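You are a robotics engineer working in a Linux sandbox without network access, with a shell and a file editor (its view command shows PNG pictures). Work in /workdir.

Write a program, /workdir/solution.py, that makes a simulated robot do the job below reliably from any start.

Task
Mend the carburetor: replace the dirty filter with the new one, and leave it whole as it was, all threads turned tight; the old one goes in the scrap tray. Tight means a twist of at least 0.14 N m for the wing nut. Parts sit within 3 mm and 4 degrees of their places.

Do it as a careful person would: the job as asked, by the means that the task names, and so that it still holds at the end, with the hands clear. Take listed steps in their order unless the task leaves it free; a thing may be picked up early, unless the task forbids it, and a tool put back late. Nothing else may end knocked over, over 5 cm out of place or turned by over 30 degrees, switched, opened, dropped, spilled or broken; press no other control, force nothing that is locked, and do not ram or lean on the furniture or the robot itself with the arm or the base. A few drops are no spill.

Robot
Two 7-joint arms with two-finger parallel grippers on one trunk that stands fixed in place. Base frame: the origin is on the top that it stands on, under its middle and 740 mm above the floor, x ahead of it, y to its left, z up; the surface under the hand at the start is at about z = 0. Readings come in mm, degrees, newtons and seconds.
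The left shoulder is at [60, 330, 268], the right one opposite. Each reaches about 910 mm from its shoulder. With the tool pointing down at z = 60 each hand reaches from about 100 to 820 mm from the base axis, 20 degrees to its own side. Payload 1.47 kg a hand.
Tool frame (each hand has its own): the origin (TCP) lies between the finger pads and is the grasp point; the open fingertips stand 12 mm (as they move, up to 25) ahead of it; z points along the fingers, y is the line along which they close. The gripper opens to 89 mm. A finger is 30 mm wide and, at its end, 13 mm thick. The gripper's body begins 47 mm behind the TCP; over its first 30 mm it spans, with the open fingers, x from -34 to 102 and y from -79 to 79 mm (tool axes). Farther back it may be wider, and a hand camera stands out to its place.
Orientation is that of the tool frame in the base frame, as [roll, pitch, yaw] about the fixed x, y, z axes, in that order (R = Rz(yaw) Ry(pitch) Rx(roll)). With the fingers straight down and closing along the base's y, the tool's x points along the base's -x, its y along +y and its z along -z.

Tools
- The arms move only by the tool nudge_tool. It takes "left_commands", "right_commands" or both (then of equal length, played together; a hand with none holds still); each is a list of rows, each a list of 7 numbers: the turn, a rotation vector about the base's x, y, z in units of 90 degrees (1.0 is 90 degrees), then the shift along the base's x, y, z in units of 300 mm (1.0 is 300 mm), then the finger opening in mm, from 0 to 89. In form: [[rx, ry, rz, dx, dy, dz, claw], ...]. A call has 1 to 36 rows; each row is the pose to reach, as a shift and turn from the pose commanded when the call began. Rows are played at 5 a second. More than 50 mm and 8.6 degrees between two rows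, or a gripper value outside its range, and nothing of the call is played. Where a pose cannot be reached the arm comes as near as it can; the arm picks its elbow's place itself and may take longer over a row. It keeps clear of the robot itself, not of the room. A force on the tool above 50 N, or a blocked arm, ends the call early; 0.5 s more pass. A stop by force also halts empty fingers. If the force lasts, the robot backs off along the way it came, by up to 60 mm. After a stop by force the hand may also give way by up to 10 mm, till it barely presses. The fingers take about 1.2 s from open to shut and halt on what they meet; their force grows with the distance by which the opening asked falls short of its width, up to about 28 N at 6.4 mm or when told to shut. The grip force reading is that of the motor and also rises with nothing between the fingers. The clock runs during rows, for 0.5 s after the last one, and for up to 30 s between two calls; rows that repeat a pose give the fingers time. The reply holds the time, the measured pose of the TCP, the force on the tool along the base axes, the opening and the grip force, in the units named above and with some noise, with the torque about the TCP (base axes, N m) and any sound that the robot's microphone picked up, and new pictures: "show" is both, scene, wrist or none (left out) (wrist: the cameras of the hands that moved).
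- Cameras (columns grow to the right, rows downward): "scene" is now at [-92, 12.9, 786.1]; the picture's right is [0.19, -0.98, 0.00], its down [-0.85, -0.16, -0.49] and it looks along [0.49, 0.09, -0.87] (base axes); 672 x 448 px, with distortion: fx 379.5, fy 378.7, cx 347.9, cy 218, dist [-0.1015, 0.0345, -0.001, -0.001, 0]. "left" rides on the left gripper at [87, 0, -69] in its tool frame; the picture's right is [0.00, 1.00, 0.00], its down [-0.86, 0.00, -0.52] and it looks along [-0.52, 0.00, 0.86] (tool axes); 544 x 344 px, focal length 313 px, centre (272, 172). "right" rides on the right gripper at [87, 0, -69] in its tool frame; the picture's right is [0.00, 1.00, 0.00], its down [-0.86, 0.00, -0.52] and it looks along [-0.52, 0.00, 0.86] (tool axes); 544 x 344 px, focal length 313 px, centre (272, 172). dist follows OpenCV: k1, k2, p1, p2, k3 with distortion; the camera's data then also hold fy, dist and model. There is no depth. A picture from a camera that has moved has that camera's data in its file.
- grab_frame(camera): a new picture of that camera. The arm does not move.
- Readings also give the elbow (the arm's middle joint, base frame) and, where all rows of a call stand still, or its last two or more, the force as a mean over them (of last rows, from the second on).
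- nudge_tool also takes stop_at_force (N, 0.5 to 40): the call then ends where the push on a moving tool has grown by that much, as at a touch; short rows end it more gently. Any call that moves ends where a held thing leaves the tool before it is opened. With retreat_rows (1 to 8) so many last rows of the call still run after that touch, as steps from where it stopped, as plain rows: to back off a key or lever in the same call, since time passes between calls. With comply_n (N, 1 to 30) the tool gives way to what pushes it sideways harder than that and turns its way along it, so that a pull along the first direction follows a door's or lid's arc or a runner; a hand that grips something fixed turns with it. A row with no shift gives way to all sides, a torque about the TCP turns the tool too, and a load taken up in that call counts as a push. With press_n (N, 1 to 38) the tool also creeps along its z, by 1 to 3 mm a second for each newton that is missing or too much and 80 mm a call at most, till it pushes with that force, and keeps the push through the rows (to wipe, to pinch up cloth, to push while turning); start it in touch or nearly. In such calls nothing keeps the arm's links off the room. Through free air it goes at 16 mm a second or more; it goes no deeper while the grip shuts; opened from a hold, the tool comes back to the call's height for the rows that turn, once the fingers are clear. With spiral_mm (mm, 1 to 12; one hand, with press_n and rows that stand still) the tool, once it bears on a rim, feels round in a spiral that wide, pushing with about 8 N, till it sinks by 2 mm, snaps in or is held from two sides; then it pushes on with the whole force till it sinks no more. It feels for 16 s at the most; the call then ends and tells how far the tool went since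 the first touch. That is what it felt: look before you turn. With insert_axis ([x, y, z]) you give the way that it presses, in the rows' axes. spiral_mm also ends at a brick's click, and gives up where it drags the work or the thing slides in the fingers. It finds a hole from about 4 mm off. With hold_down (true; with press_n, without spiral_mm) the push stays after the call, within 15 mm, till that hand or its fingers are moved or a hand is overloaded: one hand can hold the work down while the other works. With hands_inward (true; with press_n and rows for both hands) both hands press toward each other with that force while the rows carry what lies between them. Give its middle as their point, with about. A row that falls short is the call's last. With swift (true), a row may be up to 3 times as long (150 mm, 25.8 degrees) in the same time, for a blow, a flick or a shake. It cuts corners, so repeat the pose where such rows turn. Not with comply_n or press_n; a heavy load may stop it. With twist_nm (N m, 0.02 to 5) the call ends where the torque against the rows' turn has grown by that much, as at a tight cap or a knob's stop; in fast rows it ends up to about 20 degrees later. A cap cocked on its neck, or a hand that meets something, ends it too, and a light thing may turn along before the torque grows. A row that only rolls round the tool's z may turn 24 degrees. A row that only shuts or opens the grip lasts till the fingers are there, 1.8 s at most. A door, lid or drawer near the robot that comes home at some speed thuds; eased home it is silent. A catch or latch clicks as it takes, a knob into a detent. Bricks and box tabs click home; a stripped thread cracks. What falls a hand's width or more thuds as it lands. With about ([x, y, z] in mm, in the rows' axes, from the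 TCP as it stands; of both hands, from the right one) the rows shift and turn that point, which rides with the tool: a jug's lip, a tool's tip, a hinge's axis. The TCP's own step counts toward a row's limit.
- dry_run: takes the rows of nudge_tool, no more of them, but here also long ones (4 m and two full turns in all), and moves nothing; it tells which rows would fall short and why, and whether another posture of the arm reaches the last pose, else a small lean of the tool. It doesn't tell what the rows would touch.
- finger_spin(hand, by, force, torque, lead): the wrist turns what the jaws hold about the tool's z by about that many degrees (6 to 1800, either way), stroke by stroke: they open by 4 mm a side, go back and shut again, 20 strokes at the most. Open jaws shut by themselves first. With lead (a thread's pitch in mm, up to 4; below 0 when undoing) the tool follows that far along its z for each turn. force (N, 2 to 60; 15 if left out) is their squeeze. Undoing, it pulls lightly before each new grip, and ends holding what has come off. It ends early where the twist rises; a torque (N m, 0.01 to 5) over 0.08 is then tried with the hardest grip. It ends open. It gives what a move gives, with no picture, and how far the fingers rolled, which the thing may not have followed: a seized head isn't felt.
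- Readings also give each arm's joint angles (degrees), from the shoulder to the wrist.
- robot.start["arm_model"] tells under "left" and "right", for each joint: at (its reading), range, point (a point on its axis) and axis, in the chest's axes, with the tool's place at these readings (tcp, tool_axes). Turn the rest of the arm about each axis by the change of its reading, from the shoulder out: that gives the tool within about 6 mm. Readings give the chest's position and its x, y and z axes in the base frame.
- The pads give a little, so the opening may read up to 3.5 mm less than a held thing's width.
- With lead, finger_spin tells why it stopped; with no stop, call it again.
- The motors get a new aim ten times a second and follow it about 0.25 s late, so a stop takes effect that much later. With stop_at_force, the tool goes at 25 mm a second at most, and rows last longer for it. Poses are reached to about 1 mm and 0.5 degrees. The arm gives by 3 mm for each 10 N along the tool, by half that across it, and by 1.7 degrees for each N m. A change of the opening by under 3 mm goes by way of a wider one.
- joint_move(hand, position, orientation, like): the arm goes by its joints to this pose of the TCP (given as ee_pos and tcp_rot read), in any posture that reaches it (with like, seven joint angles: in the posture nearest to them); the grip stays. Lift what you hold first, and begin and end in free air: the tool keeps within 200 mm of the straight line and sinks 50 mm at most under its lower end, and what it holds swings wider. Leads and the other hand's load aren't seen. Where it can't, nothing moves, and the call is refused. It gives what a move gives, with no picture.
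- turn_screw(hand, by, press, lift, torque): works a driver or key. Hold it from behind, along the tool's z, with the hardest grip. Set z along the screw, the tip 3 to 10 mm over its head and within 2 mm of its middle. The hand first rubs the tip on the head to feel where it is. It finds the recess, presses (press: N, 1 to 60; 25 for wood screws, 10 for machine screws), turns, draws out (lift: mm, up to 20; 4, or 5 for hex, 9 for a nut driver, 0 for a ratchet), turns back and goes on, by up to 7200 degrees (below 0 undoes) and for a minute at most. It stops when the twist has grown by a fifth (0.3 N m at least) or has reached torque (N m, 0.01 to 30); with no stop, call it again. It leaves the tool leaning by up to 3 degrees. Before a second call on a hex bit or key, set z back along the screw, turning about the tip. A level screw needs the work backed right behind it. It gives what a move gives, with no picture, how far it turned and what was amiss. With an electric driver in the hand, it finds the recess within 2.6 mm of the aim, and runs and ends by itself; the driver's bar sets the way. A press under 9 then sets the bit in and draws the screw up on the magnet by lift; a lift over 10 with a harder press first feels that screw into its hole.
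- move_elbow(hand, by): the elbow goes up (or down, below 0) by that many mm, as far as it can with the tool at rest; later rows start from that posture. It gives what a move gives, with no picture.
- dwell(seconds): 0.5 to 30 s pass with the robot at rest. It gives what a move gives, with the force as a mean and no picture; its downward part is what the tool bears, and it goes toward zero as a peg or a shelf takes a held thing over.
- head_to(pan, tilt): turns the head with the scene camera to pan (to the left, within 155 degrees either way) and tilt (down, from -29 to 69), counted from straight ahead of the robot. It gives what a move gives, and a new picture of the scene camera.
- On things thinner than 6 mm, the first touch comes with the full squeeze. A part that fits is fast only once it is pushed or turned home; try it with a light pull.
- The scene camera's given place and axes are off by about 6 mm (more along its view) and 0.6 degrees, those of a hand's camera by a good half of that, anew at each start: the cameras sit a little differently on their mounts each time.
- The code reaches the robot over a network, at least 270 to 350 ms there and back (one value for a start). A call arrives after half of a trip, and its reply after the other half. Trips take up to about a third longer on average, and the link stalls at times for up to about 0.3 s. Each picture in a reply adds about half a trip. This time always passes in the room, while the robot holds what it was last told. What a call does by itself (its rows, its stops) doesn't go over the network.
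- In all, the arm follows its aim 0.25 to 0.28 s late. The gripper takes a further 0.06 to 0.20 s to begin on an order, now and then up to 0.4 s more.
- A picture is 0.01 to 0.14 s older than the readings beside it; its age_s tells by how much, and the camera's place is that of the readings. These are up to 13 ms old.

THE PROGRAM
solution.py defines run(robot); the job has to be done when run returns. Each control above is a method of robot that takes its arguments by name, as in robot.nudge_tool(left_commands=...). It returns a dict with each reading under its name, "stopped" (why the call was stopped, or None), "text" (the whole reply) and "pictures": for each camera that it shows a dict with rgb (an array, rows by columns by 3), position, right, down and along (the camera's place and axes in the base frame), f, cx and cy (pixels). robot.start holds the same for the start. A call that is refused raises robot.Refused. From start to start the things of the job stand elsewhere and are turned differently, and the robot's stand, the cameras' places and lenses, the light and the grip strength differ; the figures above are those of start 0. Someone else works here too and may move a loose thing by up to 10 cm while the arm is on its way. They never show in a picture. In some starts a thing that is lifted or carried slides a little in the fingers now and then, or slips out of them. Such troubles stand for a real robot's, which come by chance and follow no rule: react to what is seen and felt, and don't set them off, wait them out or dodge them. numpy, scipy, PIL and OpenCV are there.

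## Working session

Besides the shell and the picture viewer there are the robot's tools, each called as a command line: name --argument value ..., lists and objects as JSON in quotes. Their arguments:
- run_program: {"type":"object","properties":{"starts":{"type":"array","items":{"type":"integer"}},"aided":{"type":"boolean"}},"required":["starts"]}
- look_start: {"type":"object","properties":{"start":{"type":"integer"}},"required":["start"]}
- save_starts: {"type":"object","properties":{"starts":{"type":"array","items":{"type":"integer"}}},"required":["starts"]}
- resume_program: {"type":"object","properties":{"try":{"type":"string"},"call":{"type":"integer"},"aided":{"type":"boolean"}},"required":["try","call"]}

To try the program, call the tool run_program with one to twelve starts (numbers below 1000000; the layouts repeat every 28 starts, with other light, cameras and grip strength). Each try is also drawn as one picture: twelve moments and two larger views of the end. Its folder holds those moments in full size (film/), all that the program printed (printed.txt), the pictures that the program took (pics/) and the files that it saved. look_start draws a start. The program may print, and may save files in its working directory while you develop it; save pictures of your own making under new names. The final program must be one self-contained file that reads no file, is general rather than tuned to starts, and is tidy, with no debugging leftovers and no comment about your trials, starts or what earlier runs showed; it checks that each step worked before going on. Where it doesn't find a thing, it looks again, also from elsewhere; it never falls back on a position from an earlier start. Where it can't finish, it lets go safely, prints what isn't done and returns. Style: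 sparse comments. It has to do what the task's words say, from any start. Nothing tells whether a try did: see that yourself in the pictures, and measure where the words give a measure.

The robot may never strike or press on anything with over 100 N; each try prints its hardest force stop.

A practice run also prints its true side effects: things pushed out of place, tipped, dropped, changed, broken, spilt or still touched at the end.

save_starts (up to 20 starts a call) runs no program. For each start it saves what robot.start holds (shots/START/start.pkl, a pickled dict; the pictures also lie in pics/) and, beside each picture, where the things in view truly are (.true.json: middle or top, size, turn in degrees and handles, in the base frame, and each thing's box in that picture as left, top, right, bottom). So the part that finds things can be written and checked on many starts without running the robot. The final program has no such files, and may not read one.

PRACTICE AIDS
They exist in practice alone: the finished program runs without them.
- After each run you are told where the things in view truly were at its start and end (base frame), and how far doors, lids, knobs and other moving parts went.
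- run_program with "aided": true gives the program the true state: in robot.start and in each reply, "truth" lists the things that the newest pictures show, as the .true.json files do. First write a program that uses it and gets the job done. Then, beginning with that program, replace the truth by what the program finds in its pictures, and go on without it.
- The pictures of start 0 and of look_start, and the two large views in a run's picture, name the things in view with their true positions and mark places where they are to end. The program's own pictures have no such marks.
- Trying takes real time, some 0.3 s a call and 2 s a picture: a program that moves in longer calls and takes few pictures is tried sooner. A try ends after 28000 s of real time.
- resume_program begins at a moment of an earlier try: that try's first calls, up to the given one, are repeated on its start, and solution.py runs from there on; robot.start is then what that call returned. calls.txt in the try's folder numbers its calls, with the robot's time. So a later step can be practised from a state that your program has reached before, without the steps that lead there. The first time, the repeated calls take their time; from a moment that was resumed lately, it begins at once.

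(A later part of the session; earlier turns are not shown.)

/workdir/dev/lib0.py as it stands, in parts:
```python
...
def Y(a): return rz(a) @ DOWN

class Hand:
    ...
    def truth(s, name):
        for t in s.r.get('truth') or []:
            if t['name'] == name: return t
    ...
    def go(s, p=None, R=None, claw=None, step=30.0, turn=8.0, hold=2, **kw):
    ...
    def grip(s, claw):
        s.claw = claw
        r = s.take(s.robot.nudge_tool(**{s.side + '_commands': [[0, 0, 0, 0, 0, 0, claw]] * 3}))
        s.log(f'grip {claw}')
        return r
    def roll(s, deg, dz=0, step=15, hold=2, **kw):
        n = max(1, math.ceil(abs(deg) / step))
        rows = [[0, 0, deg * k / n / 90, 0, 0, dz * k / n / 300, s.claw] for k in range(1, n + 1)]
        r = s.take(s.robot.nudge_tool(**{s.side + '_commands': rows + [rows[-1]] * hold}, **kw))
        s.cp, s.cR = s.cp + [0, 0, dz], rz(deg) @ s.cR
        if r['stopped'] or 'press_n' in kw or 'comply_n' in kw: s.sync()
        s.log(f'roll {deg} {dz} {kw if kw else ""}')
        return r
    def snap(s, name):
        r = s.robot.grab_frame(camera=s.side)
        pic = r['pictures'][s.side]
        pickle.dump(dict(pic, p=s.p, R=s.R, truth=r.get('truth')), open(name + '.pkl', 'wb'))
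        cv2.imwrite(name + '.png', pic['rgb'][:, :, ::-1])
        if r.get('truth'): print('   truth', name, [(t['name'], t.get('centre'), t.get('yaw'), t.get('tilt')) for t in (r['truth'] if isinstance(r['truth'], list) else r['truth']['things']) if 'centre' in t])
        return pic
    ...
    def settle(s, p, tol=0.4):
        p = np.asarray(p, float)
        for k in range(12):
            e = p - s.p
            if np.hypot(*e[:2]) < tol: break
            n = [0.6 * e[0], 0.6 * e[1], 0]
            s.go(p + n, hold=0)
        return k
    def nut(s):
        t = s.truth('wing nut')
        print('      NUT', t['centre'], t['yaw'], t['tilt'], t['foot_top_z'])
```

```bash
cd /workdir; cat > dev/pr.sh <<'EOF'
#!/bin/bash
grep -v ">> stopped in\|so far" $(ls -d runs/$1*)/printed.txt | sed 's/stop None//; s/stop stopped in row/STOP/; s/(right hand): the//; s/(left hand): the//; s/by as much as was asked.*t / t /; s/, /,/g' | cut -c1-${2:-190}
EOF
chmod +x dev/pr.sh; dev/pr.sh 011 | grep -v ",214.0\]  ->" | awk '/NUT/{printf "%s\n",$0; next}{printf "\n%s",$0}' | grep -v '^$' | sed 's/ j7 [-0-9.]*//; s/ t [0-9.]*//'
```

```text
=== offset 4
r go [304.0,30.0,200.0] {'stop_at_force': 4} -> [304.7,30.4,208.9] [-179.9,0.1,89.9] w 15.5 28.1 F [0.0,0.4,0.1] M [-0.02,0.0,-0.04] STOP 7  force on the tool changed       NUT [305.0,31.0,193.0] -106.0 0 [183.0,202.0]
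r go [304.7,30.4,207.9]  -> [304.8,30.7,208.9] [-179.9,0.0,89.9] w 15.5 28.1 F [-0.04,-0.26,2.23] M [0.01,-0.02,0.0]       NUT [305.0,31.0,193.0] -106.0 0 [183.0,202.0]
r roll -180 -0.6 {'twist_nm': 0.15} -> [305.6,29.7,208.5] [-179.9,0.0,-89.9] w 14.7 27.9 F [0.9,-2.0,3.0] M [-0.05,-0.01,0.0]       NUT [306.0,28.0,193.0] 93.0 10 [180.0,205.0]
r go [304.7,30.4,211.3] {'stop_at_force': 5} -> [304.8,30.9,210.0] [-179.9,0.1,-89.8] w 14.7 28.7 F [-0.08,0.29,-0.14] M [0.0,-0.01,0.0]       NUT [305.0,29.0,194.0] 93.0 10 [181.0,207.0]
r go [304.0,30.0,216.0]  -> [304.3,29.4,215.4] [-179.9,0.0,-89.8] w 14.7 28.1 F [0.05,-0.04,-0.21] M [-0.01,-0.01,0.0] 
r roll 180 0  -> [303.5,28.7,215.1] [-180.0,-0.1,89.9] w 14.7 28.0 F [0.41,0.24,-0.13] M [0.0,0.01,0.01] 
=== offset 3
r go [303.0,30.0,200.0] {'stop_at_force': 4} -> [302.6,31.2,208.3] [-180.0,-0.1,90.3] w 14.7 28.1 F [0.3,0.6,0.3] M [0.0,0.01,-0.01] STOP 8  force on the tool changed       NUT [303.0,33.0,192.0] -87.0 7 [180.0,204.0]
r go [302.6,31.2,207.3]  -> [303.7,31.0,208.3] [-180.0,-0.1,90.3] w 14.4 28.0 F [-0.86,-0.14,2.51] M [0.01,0.02,-0.01]       NUT [304.0,32.0,192.0] -88.0 4 [181.0,203.0]
r roll -180 -0.6 {'twist_nm': 0.15} -> [300.3,30.8,207.1] [179.7,-0.4,-89.9] w 14.4 28.1 F [-3.58,-0.08,1.8] M [-0.01,0.02,0.04]       NUT [300.0,30.0,191.0] 92.0 0 [182.0,201.0]
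r go [302.6,31.2,210.7] {'stop_at_force': 5} -> [300.2,30.8,207.0] [179.8,-0.3,-90.0] w 14.4 28.0 F [0.2,-0.1,0.4] M [0.03,-0.04,0.0] STOP 5  force on the tool changed       NUT [300.0,30.0,191.0] 92.0 0 [182.0,201.0]
r go [300.2,30.8,205.5]  -> [300.2,30.8,206.9] [179.9,-0.3,-89.8] w 14.4 27.9 F [-0.85,-0.69,2.81] M [-0.07,-0.05,0.0] 
ENGAGED
r roll 180 0.6 {'twist_nm': 0.15} -> [300.1,30.1,206.7] [179.5,-0.3,-81.3] w 14.7 28.0 F [0.1,-2.3,0.8] M [0.0,-0.02,-0.04] STOP 3  torque grew by the amount asked; the commanded po      NUT [300.0,30.0,191.0] 96.0 0 [182.0,201.0]
r roll 90 0.6 {'twist_nm': 0.15} -> [300.1,30.8,206.7] [179.2,-0.3,-62.7] w 15.6 28.3 F [-0.4,-1.9,-0.2] M [-0.04,0.0,-0.06] STOP 3  torque grew by the amount asked; the commanded p      NUT [300.0,30.0,191.0] 96.0 0 [182.0,201.0]
r go [300.1,30.8,210.7] {'stop_at_force': 5} -> [300.0,31.4,210.4] [179.3,-0.3,-62.3] w 15.6 27.9 F [-0.14,0.19,-0.34] M [0.01,-0.02,0.01]       NUT [300.0,31.0,195.0] 96.0 0 [185.0,205.0]
=== offset 2
r go [302.0,30.0,200.0] {'stop_at_force': 4} -> [302.7,30.9,207.7] [-179.6,0.0,90.1] w 15.6 27.4 F [-0.5,1.0,-0.2] M [0.01,0.02,0.01] STOP 10  force on the tool changed       NUT [303.0,32.0,192.0] -111.0 1 [183.0,202.0]
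r go [302.7,30.9,206.7]  -> [301.7,30.9,207.6] [-179.6,0.0,90.1] w 15.6 28.1 F [0.18,0.0,-0.2] M [-0.02,0.0,0.02]       NUT [302.0,32.0,192.0] -111.0 1 [183.0,202.0]
r roll -180 -0.6 {'twist_nm': 0.15} -> [300.1,30.0,206.3] [-179.8,-0.3,-89.8] w 15.6 28.1 F [-4.78,-0.31,1.66] M [0.04,0.16,0.02]       NUT [300.0,30.0,191.0] 71.0 0 [182.0,201.0]
r go [302.7,30.9,210.1] {'stop_at_force': 5} -> [300.1,30.0,206.3] [-179.9,-0.3,-90.0] w 15.6 27.6 F [-2.9,0.6,-0.1] M [0.01,0.03,-0.02] STOP 4  force on the tool changed       NUT [300.0,30.0,191.0] 71.0 0 [182.0,201.0]
r go [300.1,30.0,204.8]  -> [300.1,30.0,206.3] [-179.9,-0.3,-90.0] w 15.6 27.7 F [-3.59,-1.45,2.55] M [-0.04,0.01,-0.02] 
ENGAGED
r roll 180 0.6 {'twist_nm': 0.15} -> [300.6,30.4,206.2] [-179.6,0.0,90.2] w 15.6 27.5 F [-4.15,-3.4,3.48] M [-0.05,0.03,0.0]       NUT [300.0,30.0,192.0] -105.0 0 [182.0,201.0]
r roll 90 0.6 {'twist_nm': 0.15} -> [300.3,29.9,206.2] [-179.6,-0.5,-179.8] w 15.6 27.7 F [-5.14,-1.12,1.66] M [-0.01,0.06,0.0]       NUT [300.0,30.0,191.0] -14.0 0 [182.0,201.0]
r go [300.1,30.0,210.0] {'stop_at_force': 5} -> [300.3,30.3,207.7] [-179.5,-0.6,-179.8] w 15.6 27.7 F [-4.01,-1.22,-0.83] M [-0.05,0.08,0.01]       NUT [300.0,30.0,193.0] -14.0 0 [184.0,203.0]
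=== offset 1.5
r go [301.5,30.0,200.0] {'stop_at_force': 4} -> [303.0,30.6,207.4] [-179.7,0.3,90.4] w 15.6 27.9 F [0.8,0.1,0.5] M [0.01,-0.02,-0.02] STOP 12  force on the tool changed       NUT [303.0,30.0,193.0] -104.0 1 [183.0,202.0]
r go [303.0,30.6,206.4]  -> [303.1,30.7,207.4] [-179.7,0.3,90.4] w 15.6 28.1 F [0.25,0.17,2.42] M [-0.03,0.02,-0.02]       NUT [303.0,30.0,193.0] -104.0 1 [183.0,202.0]
r roll -180 -0.6 {'twist_nm': 0.15} -> [299.9,29.3,205.4] [-179.9,-0.2,-90.1] w 14.5 27.6 F [-6.4,-5.98,6.51] M [-0.13,0.18,0.02]       NUT [300.0,30.0,191.0] 90.0 0 [181.0,200.0]
r go [303.0,30.6,209.8] {'stop_at_force': 5} -> [299.9,29.2,205.4] [-179.9,-0.1,-90.2] w 14.5 28.1 F [0.5,0.6,-0.1] M [0.01,-0.02,0.02] STOP 5  force on the tool changed       NUT [300.0,30.0,191.0] 90.0 0 [181.0,200.0]
r go [299.9,29.2,203.9]  -> [299.9,29.2,205.4] [-179.9,-0.1,-90.1] w 14.5 28.0 F [-1.36,-1.16,4.01] M [-0.02,0.03,-0.05] 
ENGAGED
r roll 180 0.6 {'twist_nm': 0.15} -> [300.1,30.3,205.7] [-180.0,-0.3,90.5] w 14.5 27.7 F [-0.25,1.51,3.92] M [0.1,-0.02,0.0]       NUT [300.0,30.0,191.0] -90.0 0 [182.0,201.0]
r roll 90 0.6 {'twist_nm': 0.15} -> [299.0,29.6,205.7] [179.9,-0.3,-179.7] w 14.5 27.6 F [-0.53,-0.02,3.55] M [-0.03,0.0,0.02]       NUT [300.0,30.0,191.0] 0.0 0 [182.0,201.0]
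r go [299.9,29.2,209.1] {'stop_at_force': 5} -> [299.3,29.5,208.5] [179.9,-0.3,180.0] w 14.5 27.7 F [-0.15,-0.08,-0.07] M [0.01,0.02,0.01]       NUT [300.0,30.0,194.0] 0.0 0 [185.0,204.0]
=== offset 1
r go [301.0,30.0,200.0] {'stop_at_force': 4} -> [300.2,30.5,206.1] [-179.8,-0.1,90.3] w 14.5 28.8 F [0.4,0.9,0.2] M [0.04,0.02,0.05] STOP 11  force on the tool changed       NUT [300.0,30.0,191.0] -90.0 0 [182.0,201.0]
r go [300.2,30.5,205.1]  -> [300.2,30.5,206.1] [-179.8,-0.1,90.3] w 14.5 28.1 F [-2.26,1.38,2.04] M [0.0,0.03,-0.01]       NUT [300.0,30.0,191.0] -90.0 0 [182.0,201.0]
r roll -180 -0.6 {'twist_nm': 0.15} -> [300.1,29.4,205.4] [179.7,-0.2,-90.3] w 14.5 27.8 F [-4.49,-4.68,6.22] M [-0.06,0.06,0.02]       NUT [300.0,30.0,191.0] 90.0 0 [181.0,200.0]
r go [300.2,30.5,208.5] {'stop_at_force': 5} -> [300.1,29.4,205.4] [179.7,-0.2,-90.2] w 14.5 28.0 F [-3.7,0.95,-2.13] M [-0.01,0.01,0.02]       NUT [300.0,30.0,191.0] 90.0 0 [181.0,200.0]
r go [301.0,30.0,216.0]  -> [300.2,29.1,206.6] [179.4,-0.3,-90.1] w 14.5 28.1 F [-1.58,4.37,-13.41] M [0.07,-0.01,0.0] 
r roll 180 0  -> [300.2,31.1,210.2] [-179.9,-0.1,90.1] w 14.5 27.3 F [-2.37,8.05,-10.0] M [0.19,0.02,0.02] 
=== offset 0
r go [300.0,30.0,200.0] {'stop_at_force': 4} -> [300.1,31.0,210.2] [179.9,-0.2,89.8] w 14.5 27.9 F [-0.3,2.3,-0.3] M [0.06,0.04,-0.05] STOP 6  force on the tool changed       NUT [300.0,30.0,191.0] -91.0 0 [182.0,201.0]
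r go [300.1,31.0,209.2]  -> [300.1,31.0,210.2] [179.9,-0.1,89.8] w 14.5 27.8 F [-1.52,4.74,-0.62] M [0.12,0.01,0.01]       NUT [300.0,30.0,191.0] -91.0 0 [182.0,201.0]
r roll -180 -0.6 {'twist_nm': 0.15} -> [300.3,28.8,209.4] [179.5,0.0,-90.4] w 14.5 28.1 F [-3.33,-3.5,3.85] M [-0.06,0.03,0.04]       NUT [300.0,30.0,191.0] 90.0 0 [181.0,200.0]
r go [300.1,31.0,212.6] {'stop_at_force': 5} -> [300.3,28.8,209.4] [179.5,0.0,-90.3] w 14.5 28.2 F [-3.0,0.4,1.6] M [-0.06,0.07,-0.04] STOP 4  force on the tool changed       NUT [300.0,30.0,191.0] 90.0 0 [181.0,200.0]
r go [300.3,28.8,207.9]  -> [300.3,28.8,209.4] [179.5,0.1,-90.3] w 14.5 28.3 F [-3.63,-0.75,2.9] M [-0.04,0.07,0.0] 
ENGAGED
r roll 180 0.6 {'twist_nm': 0.15} -> [300.3,30.7,210.2] [179.9,-0.1,90.1] w 14.5 28.0 F [-2.79,1.56,2.26] M [0.02,0.08,0.02]       NUT [300.0,30.0,191.0] -90.0 0 [182.0,201.0]
r roll 90 0.6 {'twist_nm': 0.15} -> [300.2,29.4,209.7] [179.7,-0.1,179.7] w 14.5 28.3 F [-0.47,1.01,0.31] M [0.02,0.02,0.02]       NUT [300.0,30.0,192.0] -1.0 0 [182.0,201.0]
r go [300.3,28.8,213.1] {'stop_at_force': 5} -> [301.0,29.7,212.6] [179.7,-0.1,179.7] w 14.5 28.0 F [0.12,-0.14,-0.15] M [0.0,0.01,-0.02]       NUT [301.0,30.0,195.0] -1.0 0 [185.0,204.0]
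```

```bash
cd /workdir; tail -1 runs/011_start1/calls.txt; cat dev/lib0.py > solution.py; cat >> solution.py <<'EOF'

def run(robot):
    L, h = Hand(robot, 'left'), Hand(robot, 'right')
    h.go([300, 30, 214], Y(-90))
    h.settle([300, 30, 214])
    h.go([300, 30, 200], step=1, stop_at_force=4); h.nut()
    z = h.p[2]
    for k in range(20):
        h.go([300, 30, z - 0.5], hold=0)
        r = h.roll(-180, -0.6, step=12, twist_nm=0.15); h.nut()
        if r['stopped']: break
        h.grip(50)
        z = h.truth('wing nut')['foot_top_z'][0] + 27.5
        h.go([300, 30, z], hold=0)
        h.roll(180, step=22, hold=1)
        h.grip(0)
    h.snap('g0')
    for k in range(40):
        h.roll(-3, hold=3); h.nut()
        if abs(h.moment[2]) > 1.0 or h.r['right_joint angles'][6] > 170: break
EOF
```

```text
193 375.4 s nudge_tool
```

resume_program --try "011_start1" --call 193 --aided true

```text
start 1: the program ran to its end; ended at 569 s after 95 calls; force stops 0; side effects: air nut is still touched; picture: runs/012_start1/film.png
truly, at the start (base frame, mm): new filter middle [249.0, -228.0, 25.0], turned -10.0 degrees; air cleaner top middle [300.0, 30.0, 159.0], turned 90.0 degrees; wing nut middle [300.0, 30.0, 184.0], turned 90.0 degrees; dirty filter middle [300.0, 30.0, 123.0], turned 90.0 degrees; air scrap top [280.0, 310.0, 4.0], turned 90.0 degrees
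truly, at the end (base frame, mm): new filter middle [249.0, -228.0, 25.0], turned -10.0 degrees; air cleaner top middle [300.0, 30.0, 159.0], turned 90.0 degrees; wing nut middle [300.0, 30.0, 184.0], turned -91.0 degrees; dirty filter middle [300.0, 30.0, 123.0], turned 90.0 degrees; air scrap top [280.0, 310.0, 4.0], turned 90.0 degrees; scrap tray middle [280.0, 310.0, 18.0], turned 90.0 degrees
, 90.0, 0), ('wing nut', [300.0, 30.0, 184.0], -83.0, 0), ('dirty filter', [300.0, 30.0, 123.0], 90.0, 0), ('scrap tray', [280.0, 310.0, 18.0], 90.0, 0)]
r roll -3 0  -> [300.3, 29.8, 201.5] [179.6, -0.3, -84.3] w 14.5 28.1 F [-0.04, -0.08, 0.07] M [-0.04, -0.01, 0.12] j7 137.3 stop None t 549.3
      NUT [300.0, 30.0, 184.0] -83.0 0 [174.0, 193.0]
r roll -3 0  -> [300.3, 29.8, 201.5] [179.6, -0.3, -87.2] w 14.8 27.6 F [0.58, 0.63, -0.04] M [0.0, -0.02, 0.17] j7 140.1 stop None t 551.7
      NUT [300.0, 30.0, 184.0] -83.0 0 [174.0, 193.0]
r roll -3 0  -> [300.2, 29.8, 201.5] [179.7, -0.3, -90.0] w 14.8 28.1 F [0.22, -0.34, -0.26] M [-0.02, -0.06, 0.19] j7 142.9 stop None t 553.4
      NUT [300.0, 30.0, 184.0] -85.0 0 [174.0, 193.0]
r roll -3 0  -> [300.2, 30.1, 201.5] [179.7, -0.4, -93.0] w 15.1 28.3 F [-0.09, -2.53, 0.02] M [-0.06, -0.01, 0.17] j7 146.1 stop None t 555.0
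      NUT [300.0, 30.0, 184.0] -85.0 0 [174.0, 193.0]
r roll -3 0  -> [300.4, 30.6, 201.5] [179.5, -0.4, -96.2] w 15.1 27.7 F [0.49, -0.06, -0.13] M [0.06, 0.05, 0.13] j7 149.1 stop None t 556.6
      NUT [300.0, 30.0, 184.0] -85.0 0 [174.0, 193.0]
r roll -3 0  -> [300.5, 30.8, 201.5] [179.5, -0.4, -99.2] w 15.6 27.7 F [-0.26, 0.04, 0.16] M [-0.01, 0.04, 0.16] j7 152.1 stop None t 559.1
      NUT [300.0, 30.0, 184.0] -85.0 0 [174.0, 193.0]
r roll -3 0  -> [300.5, 30.8, 201.5] [179.6, -0.2, -102.1] w 15.6 27.4 F [0.37, 2.44, 2.0] M [0.05, -0.02, 0.1] j7 154.8 stop None t 560.7
      NUT [300.0, 30.0, 184.0] -85.0 0 [174.0, 193.0]
r roll -3 0  -> [300.4, 30.5, 201.4] [179.6, -0.1, -105.3] w 15.6 28.3 F [-0.79, 0.35, 2.83] M [0.03, -0.02, 0.15] j7 157.9 stop None t 562.4
      NUT [300.0, 30.0, 184.0] -85.0 0 [174.0, 193.0]
r roll -3 0  -> [300.5, 30.4, 201.4] [179.5, -0.1, -108.0] w 15.6 27.8 F [-0.35, 0.32, 3.42] M [0.0, -0.01, 0.25] j7 160.4 stop None t 564.0
      NUT [300.0, 30.0, 184.0] -87.0 0 [174.0, 193.0]
r roll -3 0  -> [300.4, 30.3, 201.4] [179.5, 0.0, -111.1] w 15.6 28.0 F [0.83, 4.09, 0.13] M [0.05, -0.02, 0.23] j7 163.4 stop None t 565.7
      NUT [300.0, 30.0, 184.0] -90.0 0 [174.0, 193.0]
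r roll -3 0  -> [300.3, 30.3, 201.4] [179.8, -0.1, -113.3] w 15.9 27.6 F [-0.08, -0.39, 0.83] M [0.02, -0.07, 0.74] j7 165.9 stop None t 567.3
      NUT [300.0, 30.0, 184.0] -90.0 0 [174.0, 193.0]
r roll -3 0  -> [300.4, 30.4, 201.4] [179.4, -0.2, -115.3] w 17.3 27.8 F [0.27, -1.07, 0.34] M [0.03, -0.08, 1.21] j7 167.6 stop None t 569.0
      NUT [300.0, 30.0, 184.0] -91.0 0 [174.0, 193.0]
```

```bash
cd /workdir; dev/pr.sh 012 | grep "roll -\|NUT\|>>" | awk '/NUT/{printf "%s\n",$0; next}{printf "\n%s",$0}' | grep -v '^$' | sed 's/ j7 [-0-9.]*//; s/ t [0-9.]*//'
```

```text
      NUT [300.0,30.0,191.0] -90.0 0 [182.0,201.0]
r roll -180 -0.6 {'twist_nm': 0.15} -> [300.0,30.4,203.6] [179.7,-0.2,-90.2] w 14.5 27.8 F [0.07,0.53,-2.25] M [-0.02,-0.01,-0.04]       NUT [300.0,30.0,191.0] 90.0 0 [181.0,200.0]
r roll -180 -0.6 {'twist_nm': 0.15} -> [300.2,29.0,207.1] [179.5,-0.4,-89.9] w 14.3 28.1 F [-0.49,-2.46,-0.29] M [-0.08,-0.01,0.01]       NUT [300.0,30.0,190.0] -90.0 0 [181.0,200.0]
r roll -180 -0.6 {'twist_nm': 0.15} -> [300.2,29.9,207.1] [179.6,-0.1,-89.9] w 14.4 27.8 F [-0.24,0.07,0.35] M [0.0,0.02,-0.02]       NUT [300.0,30.0,190.0] 91.0 0 [180.0,199.0]
r roll -180 -0.6 {'twist_nm': 0.15} -> [300.1,29.0,205.8] [179.5,-0.1,-90.3] w 14.1 27.5 F [-1.82,-2.81,0.77] M [-0.01,0.0,0.03]       NUT [300.0,30.0,189.0] -90.0 0 [179.0,198.0]
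r roll -180 -0.6 {'twist_nm': 0.15} -> [300.1,29.9,205.4] [179.8,-0.4,-90.3] w 14.6 27.9 F [-3.85,-3.91,3.94] M [-0.05,0.05,0.02]       NUT [300.0,30.0,188.0] 90.0 0 [179.0,198.0]
r roll -180 -0.6 {'twist_nm': 0.15} -> [300.1,29.6,206.4] [179.8,-0.2,-90.3] w 14.4 27.8 F [0.13,-2.68,0.96] M [-0.02,0.02,0.02]       NUT [300.0,30.0,188.0] -90.0 0 [178.0,197.0]
r roll -180 -0.6 {'twist_nm': 0.15} -> [300.1,29.1,204.6] [179.8,-0.3,-90.4] w 14.6 28.0 F [-1.09,-3.04,1.09] M [-0.04,0.05,0.05]       NUT [300.0,30.0,187.0] 90.0 0 [177.0,197.0]
r roll -180 -0.6 {'twist_nm': 0.15} -> [300.2,29.5,204.5] [179.5,-0.5,-90.4] w 14.4 27.9 F [-4.3,-5.79,2.98] M [-0.18,0.11,0.02]       NUT [300.0,30.0,186.0] -90.0 0 [177.0,196.0]
r roll -180 -0.6 {'twist_nm': 0.15} -> [300.2,29.4,203.5] [179.6,-0.3,-90.1] w 14.3 28.1 F [-2.26,-2.97,0.18] M [-0.02,0.03,0.03]       NUT [300.0,30.0,186.0] 90.0 0 [176.0,195.0]
r roll -180 -0.6 {'twist_nm': 0.15} -> [300.3,29.5,202.2] [179.5,-0.4,-90.3] w 14.4 28.4 F [-1.74,-6.15,1.29] M [-0.12,0.01,0.03]       NUT [300.0,30.0,185.0] -90.0 0 [176.0,195.0]
r roll -180 -0.6 {'twist_nm': 0.15} -> [300.2,29.8,202.4] [179.7,0.1,-90.2] w 14.4 27.9 F [-2.75,-0.88,0.44] M [-0.02,0.0,0.02]       NUT [300.0,30.0,184.0] 89.0 0 [175.0,194.0]
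r roll -180 -0.6 {'twist_nm': 0.15} -> [300.3,29.8,201.5] [179.5,-0.3,-81.5] w 14.5 27.9 F [-1.3,0.0,0.0] M [0.03,0.07,-0.15] STOP 16  torque grew by the amount asked; the commanded      NUT [300.0,30.0,184.0] -83.0 0 [174.0,193.0]
r roll -3 0  -> [300.3,29.8,201.5] [179.6,-0.3,-84.3] w 14.5 28.1 F [-0.04,-0.08,0.07] M [-0.04,-0.01,0.12]       NUT [300.0,30.0,184.0] -83.0 0 [174.0,193.0]
r roll -3 0  -> [300.3,29.8,201.5] [179.6,-0.3,-87.2] w 14.8 27.6 F [0.58,0.63,-0.04] M [0.0,-0.02,0.17]       NUT [300.0,30.0,184.0] -83.0 0 [174.0,193.0]
r roll -3 0  -> [300.2,29.8,201.5] [179.7,-0.3,-90.0] w 14.8 28.1 F [0.22,-0.34,-0.26] M [-0.02,-0.06,0.19]       NUT [300.0,30.0,184.0] -85.0 0 [174.0,193.0]
r roll -3 0  -> [300.2,30.1,201.5] [179.7,-0.4,-93.0] w 15.1 28.3 F [-0.09,-2.53,0.02] M [-0.06,-0.01,0.17]       NUT [300.0,30.0,184.0] -85.0 0 [174.0,193.0]
r roll -3 0  -> [300.4,30.6,201.5] [179.5,-0.4,-96.2] w 15.1 27.7 F [0.49,-0.06,-0.13] M [0.06,0.05,0.13]       NUT [300.0,30.0,184.0] -85.0 0 [174.0,193.0]
r roll -3 0  -> [300.5,30.8,201.5] [179.5,-0.4,-99.2] w 15.6 27.7 F [-0.26,0.04,0.16] M [-0.01,0.04,0.16]       NUT [300.0,30.0,184.0] -85.0 0 [174.0,193.0]
r roll -3 0  -> [300.5,30.8,201.5] [179.6,-0.2,-102.1] w 15.6 27.4 F [0.37,2.44,2.0] M [0.05,-0.02,0.1]       NUT [300.0,30.0,184.0] -85.0 0 [174.0,193.0]
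r roll -3 0  -> [300.4,30.5,201.4] [179.6,-0.1,-105.3] w 15.6 28.3 F [-0.79,0.35,2.83] M [0.03,-0.02,0.15]       NUT [300.0,30.0,184.0] -85.0 0 [174.0,193.0]
r roll -3 0  -> [300.5,30.4,201.4] [179.5,-0.1,-108.0] w 15.6 27.8 F [-0.35,0.32,3.42] M [0.0,-0.01,0.25]       NUT [300.0,30.0,184.0] -87.0 0 [174.0,193.0]
r roll -3 0  -> [300.4,30.3,201.4] [179.5,0.0,-111.1] w 15.6 28.0 F [0.83,4.09,0.13] M [0.05,-0.02,0.23]       NUT [300.0,30.0,184.0] -90.0 0 [174.0,193.0]
r roll -3 0  -> [300.3,30.3,201.4] [179.8,-0.1,-113.3] w 15.9 27.6 F [-0.08,-0.39,0.83] M [0.02,-0.07,0.74]       NUT [300.0,30.0,184.0] -90.0 0 [174.0,193.0]
r roll -3 0  -> [300.4,30.4,201.4] [179.4,-0.2,-115.3] w 17.3 27.8 F [0.27,-1.07,0.34] M [0.03,-0.08,1.21]       NUT [300.0,30.0,184.0] -91.0 0 [174.0,193.0]
```

```bash
cd /workdir; grep -h ">>" runs/012_start1/printed.txt | sort | uniq -c | head; cat > dev/aided.py <<'EOF'
import math, pickle
import numpy as np, cv2
from scipy.spatial.transform import Rotation as Rot

DOWN = np.diag([-1.0, 1.0, -1.0])
def rz(d): return Rot.from_euler('z', d, degrees=True).as_matrix()
def unit(d): return np.array([math.cos(math.radians(d)), math.sin(math.radians(d))])
SH = {'left': np.array([60., 330.]), 'right': np.array([60., -330.])}
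PICS = []

class Hand:
    def __init__(s, robot, side):
        s.robot, s.side = robot, side
        s.take(robot.start)
        s.claw = 89.0
        s.yaw = 0.0
        s.cp, s.cR = s.p.copy(), s.R.copy()
        s.minel = 999
        s.held = None
    def take(s, r):
        s.r = r
        s.p = np.array(r[s.side + '_ee_pos'], float)
        s.R = Rot.from_euler('xyz', r[s.side + '_tcp_rot'], degrees=True).as_matrix()
        s.width = r[s.side + '_gripper_width']
        s.force = np.array(r.get(s.side + '_mean force', r[s.side + '_force']))
        s.moment = np.array(r[s.side + '_moment'])
        return r
    def truth(s, name):
        for t in s.r.get('truth') or []:
            if t['name'] == name: return t
    def log(s, what):
        r = s.r
        x = ''
        if s.held and s.truth(s.held):
            t = s.truth(s.held)
            x = f"HELD {s.held[:5]} {np.round(s.R.T @ (np.array(t['centre']) - s.p), 1).tolist()} yaw {(t['yaw'] - s.yaw) % 360:.0f} tilt {t['tilt']}"
        print(s.side[0], what, '->', s.p.tolist(), f'a {s.yaw:.0f} w', s.width, 'F', np.round(s.force, 1).tolist(), 'Mz', s.moment[2], 'j7', r[s.side + '_joint angles'][6], 'el', r[s.side + '_elbow'][0], 't', r['t'], x)
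        std = ('t:', 'left_', 'right_', 'chest', 'head', 'right joints', 'left joints', 'pictures')
        for l in r['text'].split('\n'):
            if not l.startswith(std): print('     >>', l)
    def go(s, p=None, yaw=None, claw=None, step=35.0, turn=8.0, hold=1, free=True, **kw):
        p = s.cp if p is None else np.asarray(p, float)
        yaw = s.yaw if yaw is None else yaw
        if claw is not None: s.claw = claw
        fix = Rot.from_matrix(rz(s.yaw) @ DOWN @ s.cR.T).as_rotvec()
        d, w = p - s.cp, yaw - s.yaw
        n = max(1, math.ceil(np.linalg.norm(d) / step), math.ceil(abs(w) / turn))
        if n + hold > 36:
            s.go(s.cp + d / 2, s.yaw + w / 2, None, step, turn, 0, free, **kw)
            return s.go(p, yaw, None, step, turn, hold, free, **kw)
        rows = []
        for k in range(1, n + 1):
            rv = (Rot.from_euler('z', w * k / n, degrees=True) * Rot.from_rotvec(fix * k / n)).as_rotvec(degrees=True)
            rows.append([*map(float, rv / 90), *map(float, d * k / n / 300), float(s.claw)])
        r = s.take(s.robot.nudge_tool(**{s.side + '_commands': rows + [rows[-1]] * hold}, **kw))
        s.cp, s.cR = p, rz(yaw) @ DOWN
        if r['stopped']:
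            a = math.degrees(math.atan2(-s.R[1, 0], -s.R[0, 0]))
            mid = (s.yaw + yaw) / 2
            yaw = mid + (a - mid + 180) % 360 - 180
            s.cp, s.cR = s.p.copy(), rz(yaw) @ DOWN
        elif free:
            s.cp = s.cp + 0.25 * (s.p - s.cp)
            s.cR = Rot.from_rotvec(0.25 * Rot.from_matrix(s.R @ s.cR.T).as_rotvec()).as_matrix() @ s.cR
        s.yaw = yaw
        s.log(f'go {np.round(p, 1).tolist()} {kw if kw else ""}')
        return r['stopped']
    def grip(s, claw):
        s.claw = claw
        s.take(s.robot.nudge_tool(**{s.side + '_commands': [[0, 0, 0, 0, 0, 0, claw]] * 2}))
        s.log(f'grip {claw}')
    def snap(s, name, cam=None):
        cam = cam or s.side
        r = s.take(s.robot.grab_frame(camera=cam))
        pic = r['pictures'][cam]
        pickle.dump(dict(pic, p=s.p, R=s.R, width=s.width, cam=cam, truth=r.get('truth')), open(f'{len(PICS):02d}_{name}.pkl', 'wb'))
        PICS.append(name)
    def at(s, name):
        return np.array(s.truth(name)['centre'])
    def bearing(s, xy):
        d = np.asarray(xy)[:2] - SH[s.side]
        return math.degrees(math.atan2(d[1], d[0]))

def spot(obst, rad, cy, pref):
    best = None
    for x in range(150, 520, 10):
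        for y in range(int(cy) - 590, int(cy), 10):
            p = np.array([x, y], float)
            m = min([np.linalg.norm(p - c) - r for c, r in obst] + [530 - x - rad, y - (cy - 600) - rad, np.linalg.norm(p - SH['right']) - 280])
            sc = min(m, 40) - 0.05 * np.linalg.norm(p - pref)
            if best is None or sc > best[0]: best = (sc, p, m)
    print('spot', best)
    return best[1]

def run(robot):
    L, h = Hand(robot, 'left'), Hand(robot, 'right')
    L.go([420, 400, 380], 60)
    h.go([420, -300, 380], -60)
    h.snap('scene0', 'scene')
    c = h.at('wing nut')[:2]
    for a, z in ((60, 320), (140, 240), (220, 300), (270, 230)):
        L.go([*(c - 15 * unit(a)), z], a, turn=8); L.snap('lid')
    tray = np.array(L.truth('air scrap')['top'][:2])
    L.go([tray[0] + 90, tray[1], 330], 40); L.snap('tray')
    L.go([420, 400, 380], 60)
    for a, z in ((0, 320), (-90, 240), (-180, 300), (-260, 230)):
        h.go([*(c - 15 * unit(a)), z], a); h.snap('lid')
    h.go([*c, 220], -270, claw=50); h.go([*c, 201.5])
    z = 201.5
    for k in range(20):
        h.grip(0); h.held = 'wing nut'
        a = h.yaw
        h.go([*c, z + 0.6], a + (197 if k == 0 else 180), turn=20, free=False)
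        z += 0.625
        if k >= 10:
            h.go([*c, z + 3], free=False, hold=3)
            if h.force[2] > -1.5: break
            h.go([*c, z], free=False)
        h.held = None
        h.grip(50)
        h.go([*c, z], -270, turn=22)
    h.snap('nuthand')
    h.go([*c, 230]); h.snap('nuthand')
    new = h.at('new filter')[:2]
    ls = spot([(c, 205), (new, 180)], 86, c[1], c)
    ns = spot([(c, 205), (new, 125), (ls, 130)], 40, c[1], c)
    h.go([*ns, 230], -90); h.go([*ns, 40]); h.snap('nuthand')
    h.go([*ns, 18], step=2, stop_at_force=3); h.held = None
    h.grip(45); h.snap('nuttable')
    h.go([*ns, 90]); h.snap('nuttable')
    h.go([*ns, 240], claw=75); h.go([*c, 240]); h.snap('lidbare'); h.go([*c, 183])
    h.grip(0); h.held = 'air cleaner top'; h.snap('lidhand')
    h.go([*c, 200], step=5); h.go([*c, 250]); h.snap('lidhand')
    h.go([*ls, 250]); h.go([*ls, 60]); h.snap('lidhand')
    h.go([*ls, 30], step=3, stop_at_force=4); h.held = None
    h.grip(75); h.go([*ls, 130]); h.snap('lidtable')
    h.go([*ls, 300]); h.go([420, -300, 380], -60)
    h.snap('scene1', 'scene')
    L.go([*(c - 15 * unit(90)), 260], 90); L.snap('dirty')
    g = np.array([68.5, 0])
    L.go([*(c + g), 200], 90, claw=50); L.go([*(c + g), 146]); L.grip(0); L.held = 'dirty filter'
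    L.go([*(c + g), 160], step=5); L.go([*(c + g), 250]); L.snap('dirtyhand')
    tray = np.array(L.truth('air scrap')['top'][:2])
    L.go([*(tray + g), 250]); L.snap('dirtyhand'); L.go([*(tray + g), 150]); L.go([*(tray + g), 70])
    L.go([*(tray + g), 40], step=3, stop_at_force=4); L.held = None
    L.grip(36); L.go([*(tray + g), 150]); L.go([*(tray + g), 260]); L.go([tray[0] + 90, tray[1], 330], 40, claw=89); L.snap('dirtytray')
    L.go([420, 400, 380], 60)
    new = h.at('new filter')[:2]
    def score(b):
        p = new + 68.5 * unit(b)
        return min(np.linalg.norm(p - SH['right']) - 280, np.linalg.norm(p - c) - 205, 40)
    b = max(range(-180, 180, 10), key=score)
    def yaw_for(b, p):
        mid = h.bearing(p) - 150
        return mid + (b + 90 - mid + 90) % 180 - 90
    for k in range(3):
        p = new + 68.5 * unit(b)
        a = yaw_for(b, p)
        h.go([*p, 250 if k == 0 else 160], a, claw=60); h.go([*p, 160]); h.snap('new')
        n2 = h.at('new filter')[:2]
        if np.linalg.norm(n2 - new) < 2: break
        print('MOVED', new, n2); new = n2
        b = max(range(-180, 180, 10), key=score)
    h.go([*p, 85]); h.snap('new'); h.go([*p, 46], step=5, stop_at_force=6)
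    h.grip(0); h.held = 'new filter'; h.snap('newhand')
    h.go([*p, 250]); h.snap('newhand')
    q = c + 68.5 * unit(b)
    h.go([*q, 250]); h.go([*q, 160]); h.snap('newhand')
    h.go([*q, 135], step=2, stop_at_force=4); h.held = None
    h.grip(45); h.go([*q, 230]); h.go([*(c - 15 * unit(-90)), 240], -90, claw=75); h.snap('newpan')
    print('NEW', h.truth('new filter'))
    h.snap('scene2', 'scene')
    ls = h.at('air cleaner top')[:2]
    h.go([*ls, 240]); h.go([*ls, 110]); h.snap('lidtable')
    ls = h.at('air cleaner top')[:2]
    h.go([*ls, 40]); h.grip(0); h.held = 'air cleaner top'
    h.go([*ls, 250]); h.go([*c, 250]); h.go([*c, 226]); h.snap('lidhand')
    h.go([*c, 170], step=3, stop_at_force=6); h.held = None
    h.grip(75); h.go([*c, 240]); h.snap('lidbare')
    ns = h.at('wing nut')[:2]
    h.go([*ns, 240], claw=50); h.go([*ns, 80]); h.snap('nuttable')
    ns = h.at('wing nut')[:2]
    a = -90 + (h.truth('wing nut')['yaw'] + 90 + 90) % 180 - 90
    h.go([*ns, 50], a); h.go([*ns, 27.5]); h.snap('nuttable'); h.grip(0); h.held = 'wing nut'; h.snap('nuthand')
    h.go([*ns, 230]); h.go([*c, 230], -90); h.go([*c, 216]); h.snap('nuthand')
    h.go([*c, 200], step=1, stop_at_force=3)
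    z = h.p[2]
    for k in range(20):
        h.go([*c, z - 0.5], hold=0, free=False)
        if h.go([*c, z - 1.1], -270, turn=12, twist_nm=0.15, free=False): break
        h.held = None
        h.grip(50)
        z = h.truth('wing nut')['foot_top_z'][0] + 28
        h.go([*c, z], -90, turn=22); h.grip(0); h.held = 'wing nut'
    a = h.yaw; h.held = None
    h.grip(50); h.go([*c, 201.5], a + 180 if a < -200 else a, turn=22); h.grip(0); h.held = 'wing nut'
    for k in range(4):
        h.go([*c, 201.5], h.yaw - 30, turn=1, twist_nm=0.4, free=False)
        if h.r['stopped']: break
    h.held = None
    h.grip(50); h.go([*c, 260]); h.snap('lid')
    h.go([420, -300, 380], -60)
EOF
cp dev/aided.py solution.py
```

```text
      1      >> stopped in row 12 (right hand): the force on the tool changed by as much as was asked; the commanded pose now lies on the row's line, as far along as the tool got
      1      >> stopped in row 16 (right hand): the torque grew by the amount asked; the commanded pose is now the measured one
```

run_program --starts '[0,2]' --aided true

```text
start 0: the program crashed; ended at 6 s after 3 calls; force stops 0; side effects: none; picture: runs/013_start0/film.png
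truly, at the start (base frame, mm): new filter middle [353.0, -87.0, 25.0], turned -36.0 degrees; air cleaner top middle [300.0, 80.0, 159.0], turned 90.0 degrees; wing nut middle [300.0, 80.0, 184.0], turned 90.0 degrees; dirty filter middle [300.0, 80.0, 123.0], turned 90.0 degrees; air scrap top [280.0, 360.0, 4.0], turned 90.0 degrees
truly, at the end (base frame, mm): new filter middle [353.0, -87.0, 25.0], turned -36.0 degrees; air cleaner top middle [300.0, 80.0, 159.0], turned 90.0 degrees; wing nut middle [300.0, 80.0, 184.0], turned 90.0 degrees; dirty filter middle [300.0, 80.0, 123.0], turned 90.0 degrees; air scrap top [280.0, 360.0, 4.0], turned 90.0 degrees; scrap tray middle [280.0, 360.0, 18.0], turned 90.0 degrees
l go [420.0, 400.0, 380.0]  -> [418.9, 399.6, 380.1] a 60 w 88.6 F [0.4, 0.1, -0.9] Mz -0.03 j7 -102.8 el 19.1 t 2.5 
r go [420.0, -300.0, 380.0]  -> [420.1, -302.2, 379.4] a -60 w 88.9 F [0.2, 0.4, -0.2] Mz -0.02 j7 -110.5 el 4.5 t 5.2 
Traceback (most recent call last):
  File "solution.py", line 99, in run
    h.snap('scene0', 'scene')
    ~~~~~~^^^^^^^^^^^^^^^^^^^
  File "solution.py", line 74, in snap
    r = s.take(s.robot.grab_frame(camera=cam))
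  File "solution.py", line 22, in take
    s.p = np.array(r[s.side + '_ee_pos'], float)
                   ~^^^^^^^^^^^^^^^^^^^^
KeyError: 'right_ee_pos'

start 2: the program crashed; ended at 8 s after 3 calls; force stops 0; side effects: none; picture: runs/013_start2/film.png
truly, at the start (base frame, mm): new filter middle [201.0, -141.0, 25.0], turned 35.0 degrees; air cleaner top middle [300.0, 130.0, 159.0], turned 90.0 degrees; wing nut middle [300.0, 130.0, 184.0], turned 90.0 degrees; dirty filter middle [300.0, 130.0, 123.0], turned 90.0 degrees; air scrap top [280.0, 410.0, 4.0], turned 90.0 degrees; scrap tray middle [280.0, 410.0, 18.0], turned 90.0 degrees
truly, at the end (base frame, mm): new filter middle [201.0, -141.0, 25.0], turned 35.0 degrees; air cleaner top middle [300.0, 130.0, 159.0], turned 90.0 degrees; wing nut middle [300.0, 130.0, 184.0], turned 90.0 degrees; dirty filter middle [300.0, 130.0, 123.0], turned 90.0 degrees; scrap tray middle [280.0, 410.0, 18.0], turned 90.0 degrees
l go [420.0, 400.0, 380.0]  -> [419.4, 399.9, 380.0] a 60 w 88.9 F [0.6, -0.9, -0.5] Mz 0.0 j7 156.0 el 326.7 t 4.5 
r go [420.0, -300.0, 380.0]  -> [420.5, -300.0, 378.5] a -60 w 88.7 F [0.6, -0.2, -0.2] Mz 0.02 j7 -109.0 el 4.5 t 7.7 
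Traceback (most recent call last):
  File "solution.py", line 99, in run
    h.snap('scene0', 'scene')
    ~~~~~~^^^^^^^^^^^^^^^^^^^
  File "solution.py", line 74, in snap
    r = s.take(s.robot.grab_frame(camera=cam))
  File "solution.py", line 22, in take
    s.p = np.array(r[s.side + '_ee_pos'], float)
                   ~^^^^^^^^^^^^^^^^^^^^
KeyError: 'right_ee_pos'
```

```bash
cd /workdir; python3 -c "
import json,pickle
for i in range(40):
    s=pickle.load(open(f'shots/{i}/start.pkl','rb'))
    print(i, [round(x) for x in s['left_ee_pos']], [round(x) for x in s['left_joint angles']], [round(x) for x in s['left_elbow']], '|', [round(x) for x in s['right_joint angles']], [round(x) for x in s['right_elbow']])
"
```

```text
0 [302, 249, 475] [79, -44, -27, 104, -20, 115, -131] [50, 501, 512] | [43, -16, 4, 108, 1, 88, -133] [35, -351, 563]
1 [320, 226, 476] [69, -36, -25, 102, -16, 110, -137] [33, 464, 534] | [34, -7, 3, 84, 0, 103, -142] [72, -317, 567]
2 [428, 489, 381] [-52, -16, 24, 106, 6, 88, 151] [54, 291, 565] | [50, -2, 5, 87, 0, 95, -125] [85, -292, 564]
3 [351, 173, 370] [52, -30, -17, 120, -8, 89, -143] [10, 421, 549] | [52, -16, -14, 102, -4, 94, -142] [50, -365, 562]
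4 [329, 213, 412] [59, -37, -21, 116, -13, 99, -141] [8, 456, 534] | [29, 1, 4, 84, 0, 94, -147] [111, -301, 558]
5 [373, 274, 382] [69, -42, -36, 118, -23, 97, -143] [30, 494, 515] | [35, -4, 4, 80, 0, 104, -141] [82, -309, 563]
6 [338, 370, 424] [60, -49, -33, 113, -26, 109, -153] [-10, 511, 491] | [50, -3, 4, 92, 0, 91, -125] [80, -299, 562]
7 [252, 300, 477] [64, -51, -19, 109, -17, 120, -137] [-10, 517, 491] | [39, -2, 4, 87, 0, 95, -137] [89, -300, 564]
8 [363, 287, 377] [60, -41, -32, 121, -21, 96, -148] [2, 482, 518] | [72, -14, -19, 102, -4, 91, -126] [68, -357, 564]
9 [450, 435, 406] [-78, -22, 48, 100, 16, 94, 150] [83, 248, 552] | [51, -3, 4, 91, 0, 92, -125] [80, -301, 564]
10 [343, 189, 430] [67, -32, -26, 109, -14, 100, -138] [36, 445, 541] | [49, -15, -11, 105, -3, 90, -141] [50, -359, 564]
11 [321, 224, 469] [55, -33, -19, 104, -11, 108, -144] [8, 438, 543] | [39, -1, 4, 87, 0, 94, -136] [92, -297, 562]
12 [350, 176, 438] [68, -29, -26, 105, -13, 101, -138] [44, 432, 545] | [42, -11, -6, 88, -1, 103, -144] [61, -334, 567]
13 [325, 219, 458] [81, -40, -30, 105, -20, 110, -130] [61, 486, 522] | [44, -11, -6, 90, -1, 100, -142] [61, -337, 567]
14 [392, 247, 452] [82, -35, -41, 99, -23, 107, -140] [76, 469, 529] | [58, -21, -19, 102, -7, 98, -141] [40, -387, 559]
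15 [376, 270, 440] [86, -44, -40, 104, -28, 110, -136] [79, 506, 506] | [34, -5, 4, 83, 0, 103, -142] [78, -313, 563]
16 [354, 166, 457] [68, -25, -26, 100, -11, 103, -139] [50, 416, 552] | [52, -15, -13, 99, -4, 96, -142] [51, -361, 564]
17 [328, 214, 462] [58, -32, -20, 104, -11, 106, -142] [12, 437, 541] | [56, -20, -18, 110, -6, 89, -140] [43, -384, 562]
18 [328, 214, 419] [67, -38, -26, 114, -16, 101, -136] [29, 473, 527] | [39, -3, 4, 91, 0, 92, -137] [89, -302, 562]
19 [332, 208, 463] [66, -33, -24, 103, -14, 106, -139] [32, 447, 539] | [52, -16, -14, 98, -4, 97, -142] [53, -362, 563]
20 [347, 181, 384] [51, -30, -17, 118, -8, 91, -143] [5, 419, 545] | [58, -17, -19, 95, -6, 101, -141] [55, -373, 564]
21 [344, 187, 382] [67, -35, -26, 119, -15, 93, -136] [29, 457, 536] | [52, -16, -14, 100, -4, 95, -142] [49, -363, 562]
22 [335, 318, 390] [67, -52, -33, 121, -27, 105, -142] [8, 533, 482] | [47, -6, 4, 87, 0, 99, -128] [73, -311, 564]
23 [346, 182, 419] [75, -34, -30, 110, -17, 99, -134] [53, 460, 539] | [57, -19, -19, 96, -6, 102, -142] [48, -381, 560]
24 [331, 210, 450] [58, -33, -20, 107, -11, 104, -142] [14, 439, 539] | [42, -12, -4, 98, -1, 93, -142] [54, -339, 568]
25 [396, 240, 451] [83, -33, -42, 99, -22, 106, -141] [77, 461, 535] | [70, -26, -28, 106, -12, 97, -137] [54, -420, 550]
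26 [329, 212, 444] [58, -34, -21, 108, -12, 103, -142] [15, 443, 540] | [42, -17, 5, 110, 1, 87, -133] [30, -350, 565]
27 [354, 298, 375] [56, -43, -30, 122, -20, 96, -149] [-9, 484, 513] | [37, -4, 4, 90, 0, 94, -138] [81, -309, 564]
28 [329, 325, 406] [60, -49, -30, 118, -23, 105, -147] [-15, 511, 495] | [28, -1, 4, 95, 0, 86, -148] [99, -306, 563]
29 [336, 201, 422] [55, -32, -19, 112, -10, 99, -143] [7, 434, 544] | [54, -13, -16, 88, -4, 104, -142] [60, -351, 564]
30 [414, 492, 405] [-28, -16, 3, 104, 1, 92, 154] [39, 314, 563] | [47, -5, 4, 82, 0, 103, -129] [74, -307, 564]
31 [352, 172, 370] [54, -30, -18, 120, -9, 89, -142] [13, 422, 548] | [64, -18, -24, 92, -7, 104, -141] [57, -378, 562]
32 [340, 195, 459] [70, -31, -27, 103, -14, 105, -137] [42, 444, 542] | [34, -8, 3, 87, 0, 102, -143] [68, -323, 566]
33 [314, 234, 380] [65, -45, -25, 124, -18, 98, -136] [6, 498, 508] | [54, -15, -16, 92, -4, 102, -142] [55, -361, 564]
34 [368, 476, 440] [-47, -23, 15, 104, 6, 99, 148] [22, 270, 560] | [24, 8, 15, 82, -2, 90, -141] [135, -281, 549]
35 [330, 324, 384] [74, -58, -35, 122, -31, 109, -137] [26, 558, 457] | [44, -8, 6, 86, 1, 101, -130] [66, -318, 565]
36 [296, 256, 467] [77, -46, -26, 107, -21, 115, -130] [42, 511, 504] | [45, -4, -5, 79, 0, 104, -140] [88, -308, 563]
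37 [426, 482, 377] [-27, -15, 4, 108, 1, 87, 156] [38, 316, 564] | [29, 11, 12, 80, -2, 89, -138] [145, -269, 546]
38 [404, 226, 423] [85, -34, -44, 103, -23, 101, -139] [85, 463, 533] | [43, -11, -6, 91, -1, 100, -143] [57, -337, 566]
39 [326, 217, 398] [67, -40, -26, 119, -17, 98, -136] [18, 480, 522] | [39, -2, 5, 90, 0, 92, -136] [90, -300, 564]
```

```bash
cd /workdir; python3 - <<'EOF'
s=open('dev/aided.py').read()
s=s.replace("r = s.take(s.robot.grab_frame(camera=cam))","r = s.robot.grab_frame(camera=cam); s.r['truth'] = r.get('truth')")
s=s.replace("""    def grip(s, claw):""","""    def home(s):
        m = 1 if s.side == 'right' else -1
        p, a = np.array([420., -330. * m, 380.]), -70. * m
        rot = Rot.from_matrix(rz(a) @ DOWN).as_euler('xyz', degrees=True)
        s.take(s.robot.joint_move(hand=s.side, position=p.tolist(), orientation=rot.tolist(), like=[0, -15, 0, 105, 0, 90, -110]))
        s.cp, s.cR, s.yaw = p, rz(a) @ DOWN, a
        s.log('home'); print(s.r[s.side + '_joint angles'])
    def grip(s, claw):""")
s=s.replace("L.go([420, 400, 380], 60)","L.home()").replace("h.go([420, -300, 380], -60)","h.home()")
s=s.replace("h.go([*(c - 15 * unit(a)), z], a); h.snap('lid')","h.go([*(c - 15 * unit(a)), z], a); h.snap('lid')")
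open('dev/aided.py','w').write(s)
EOF
cp dev/aided.py solution.py
```

```text
(no output)
```

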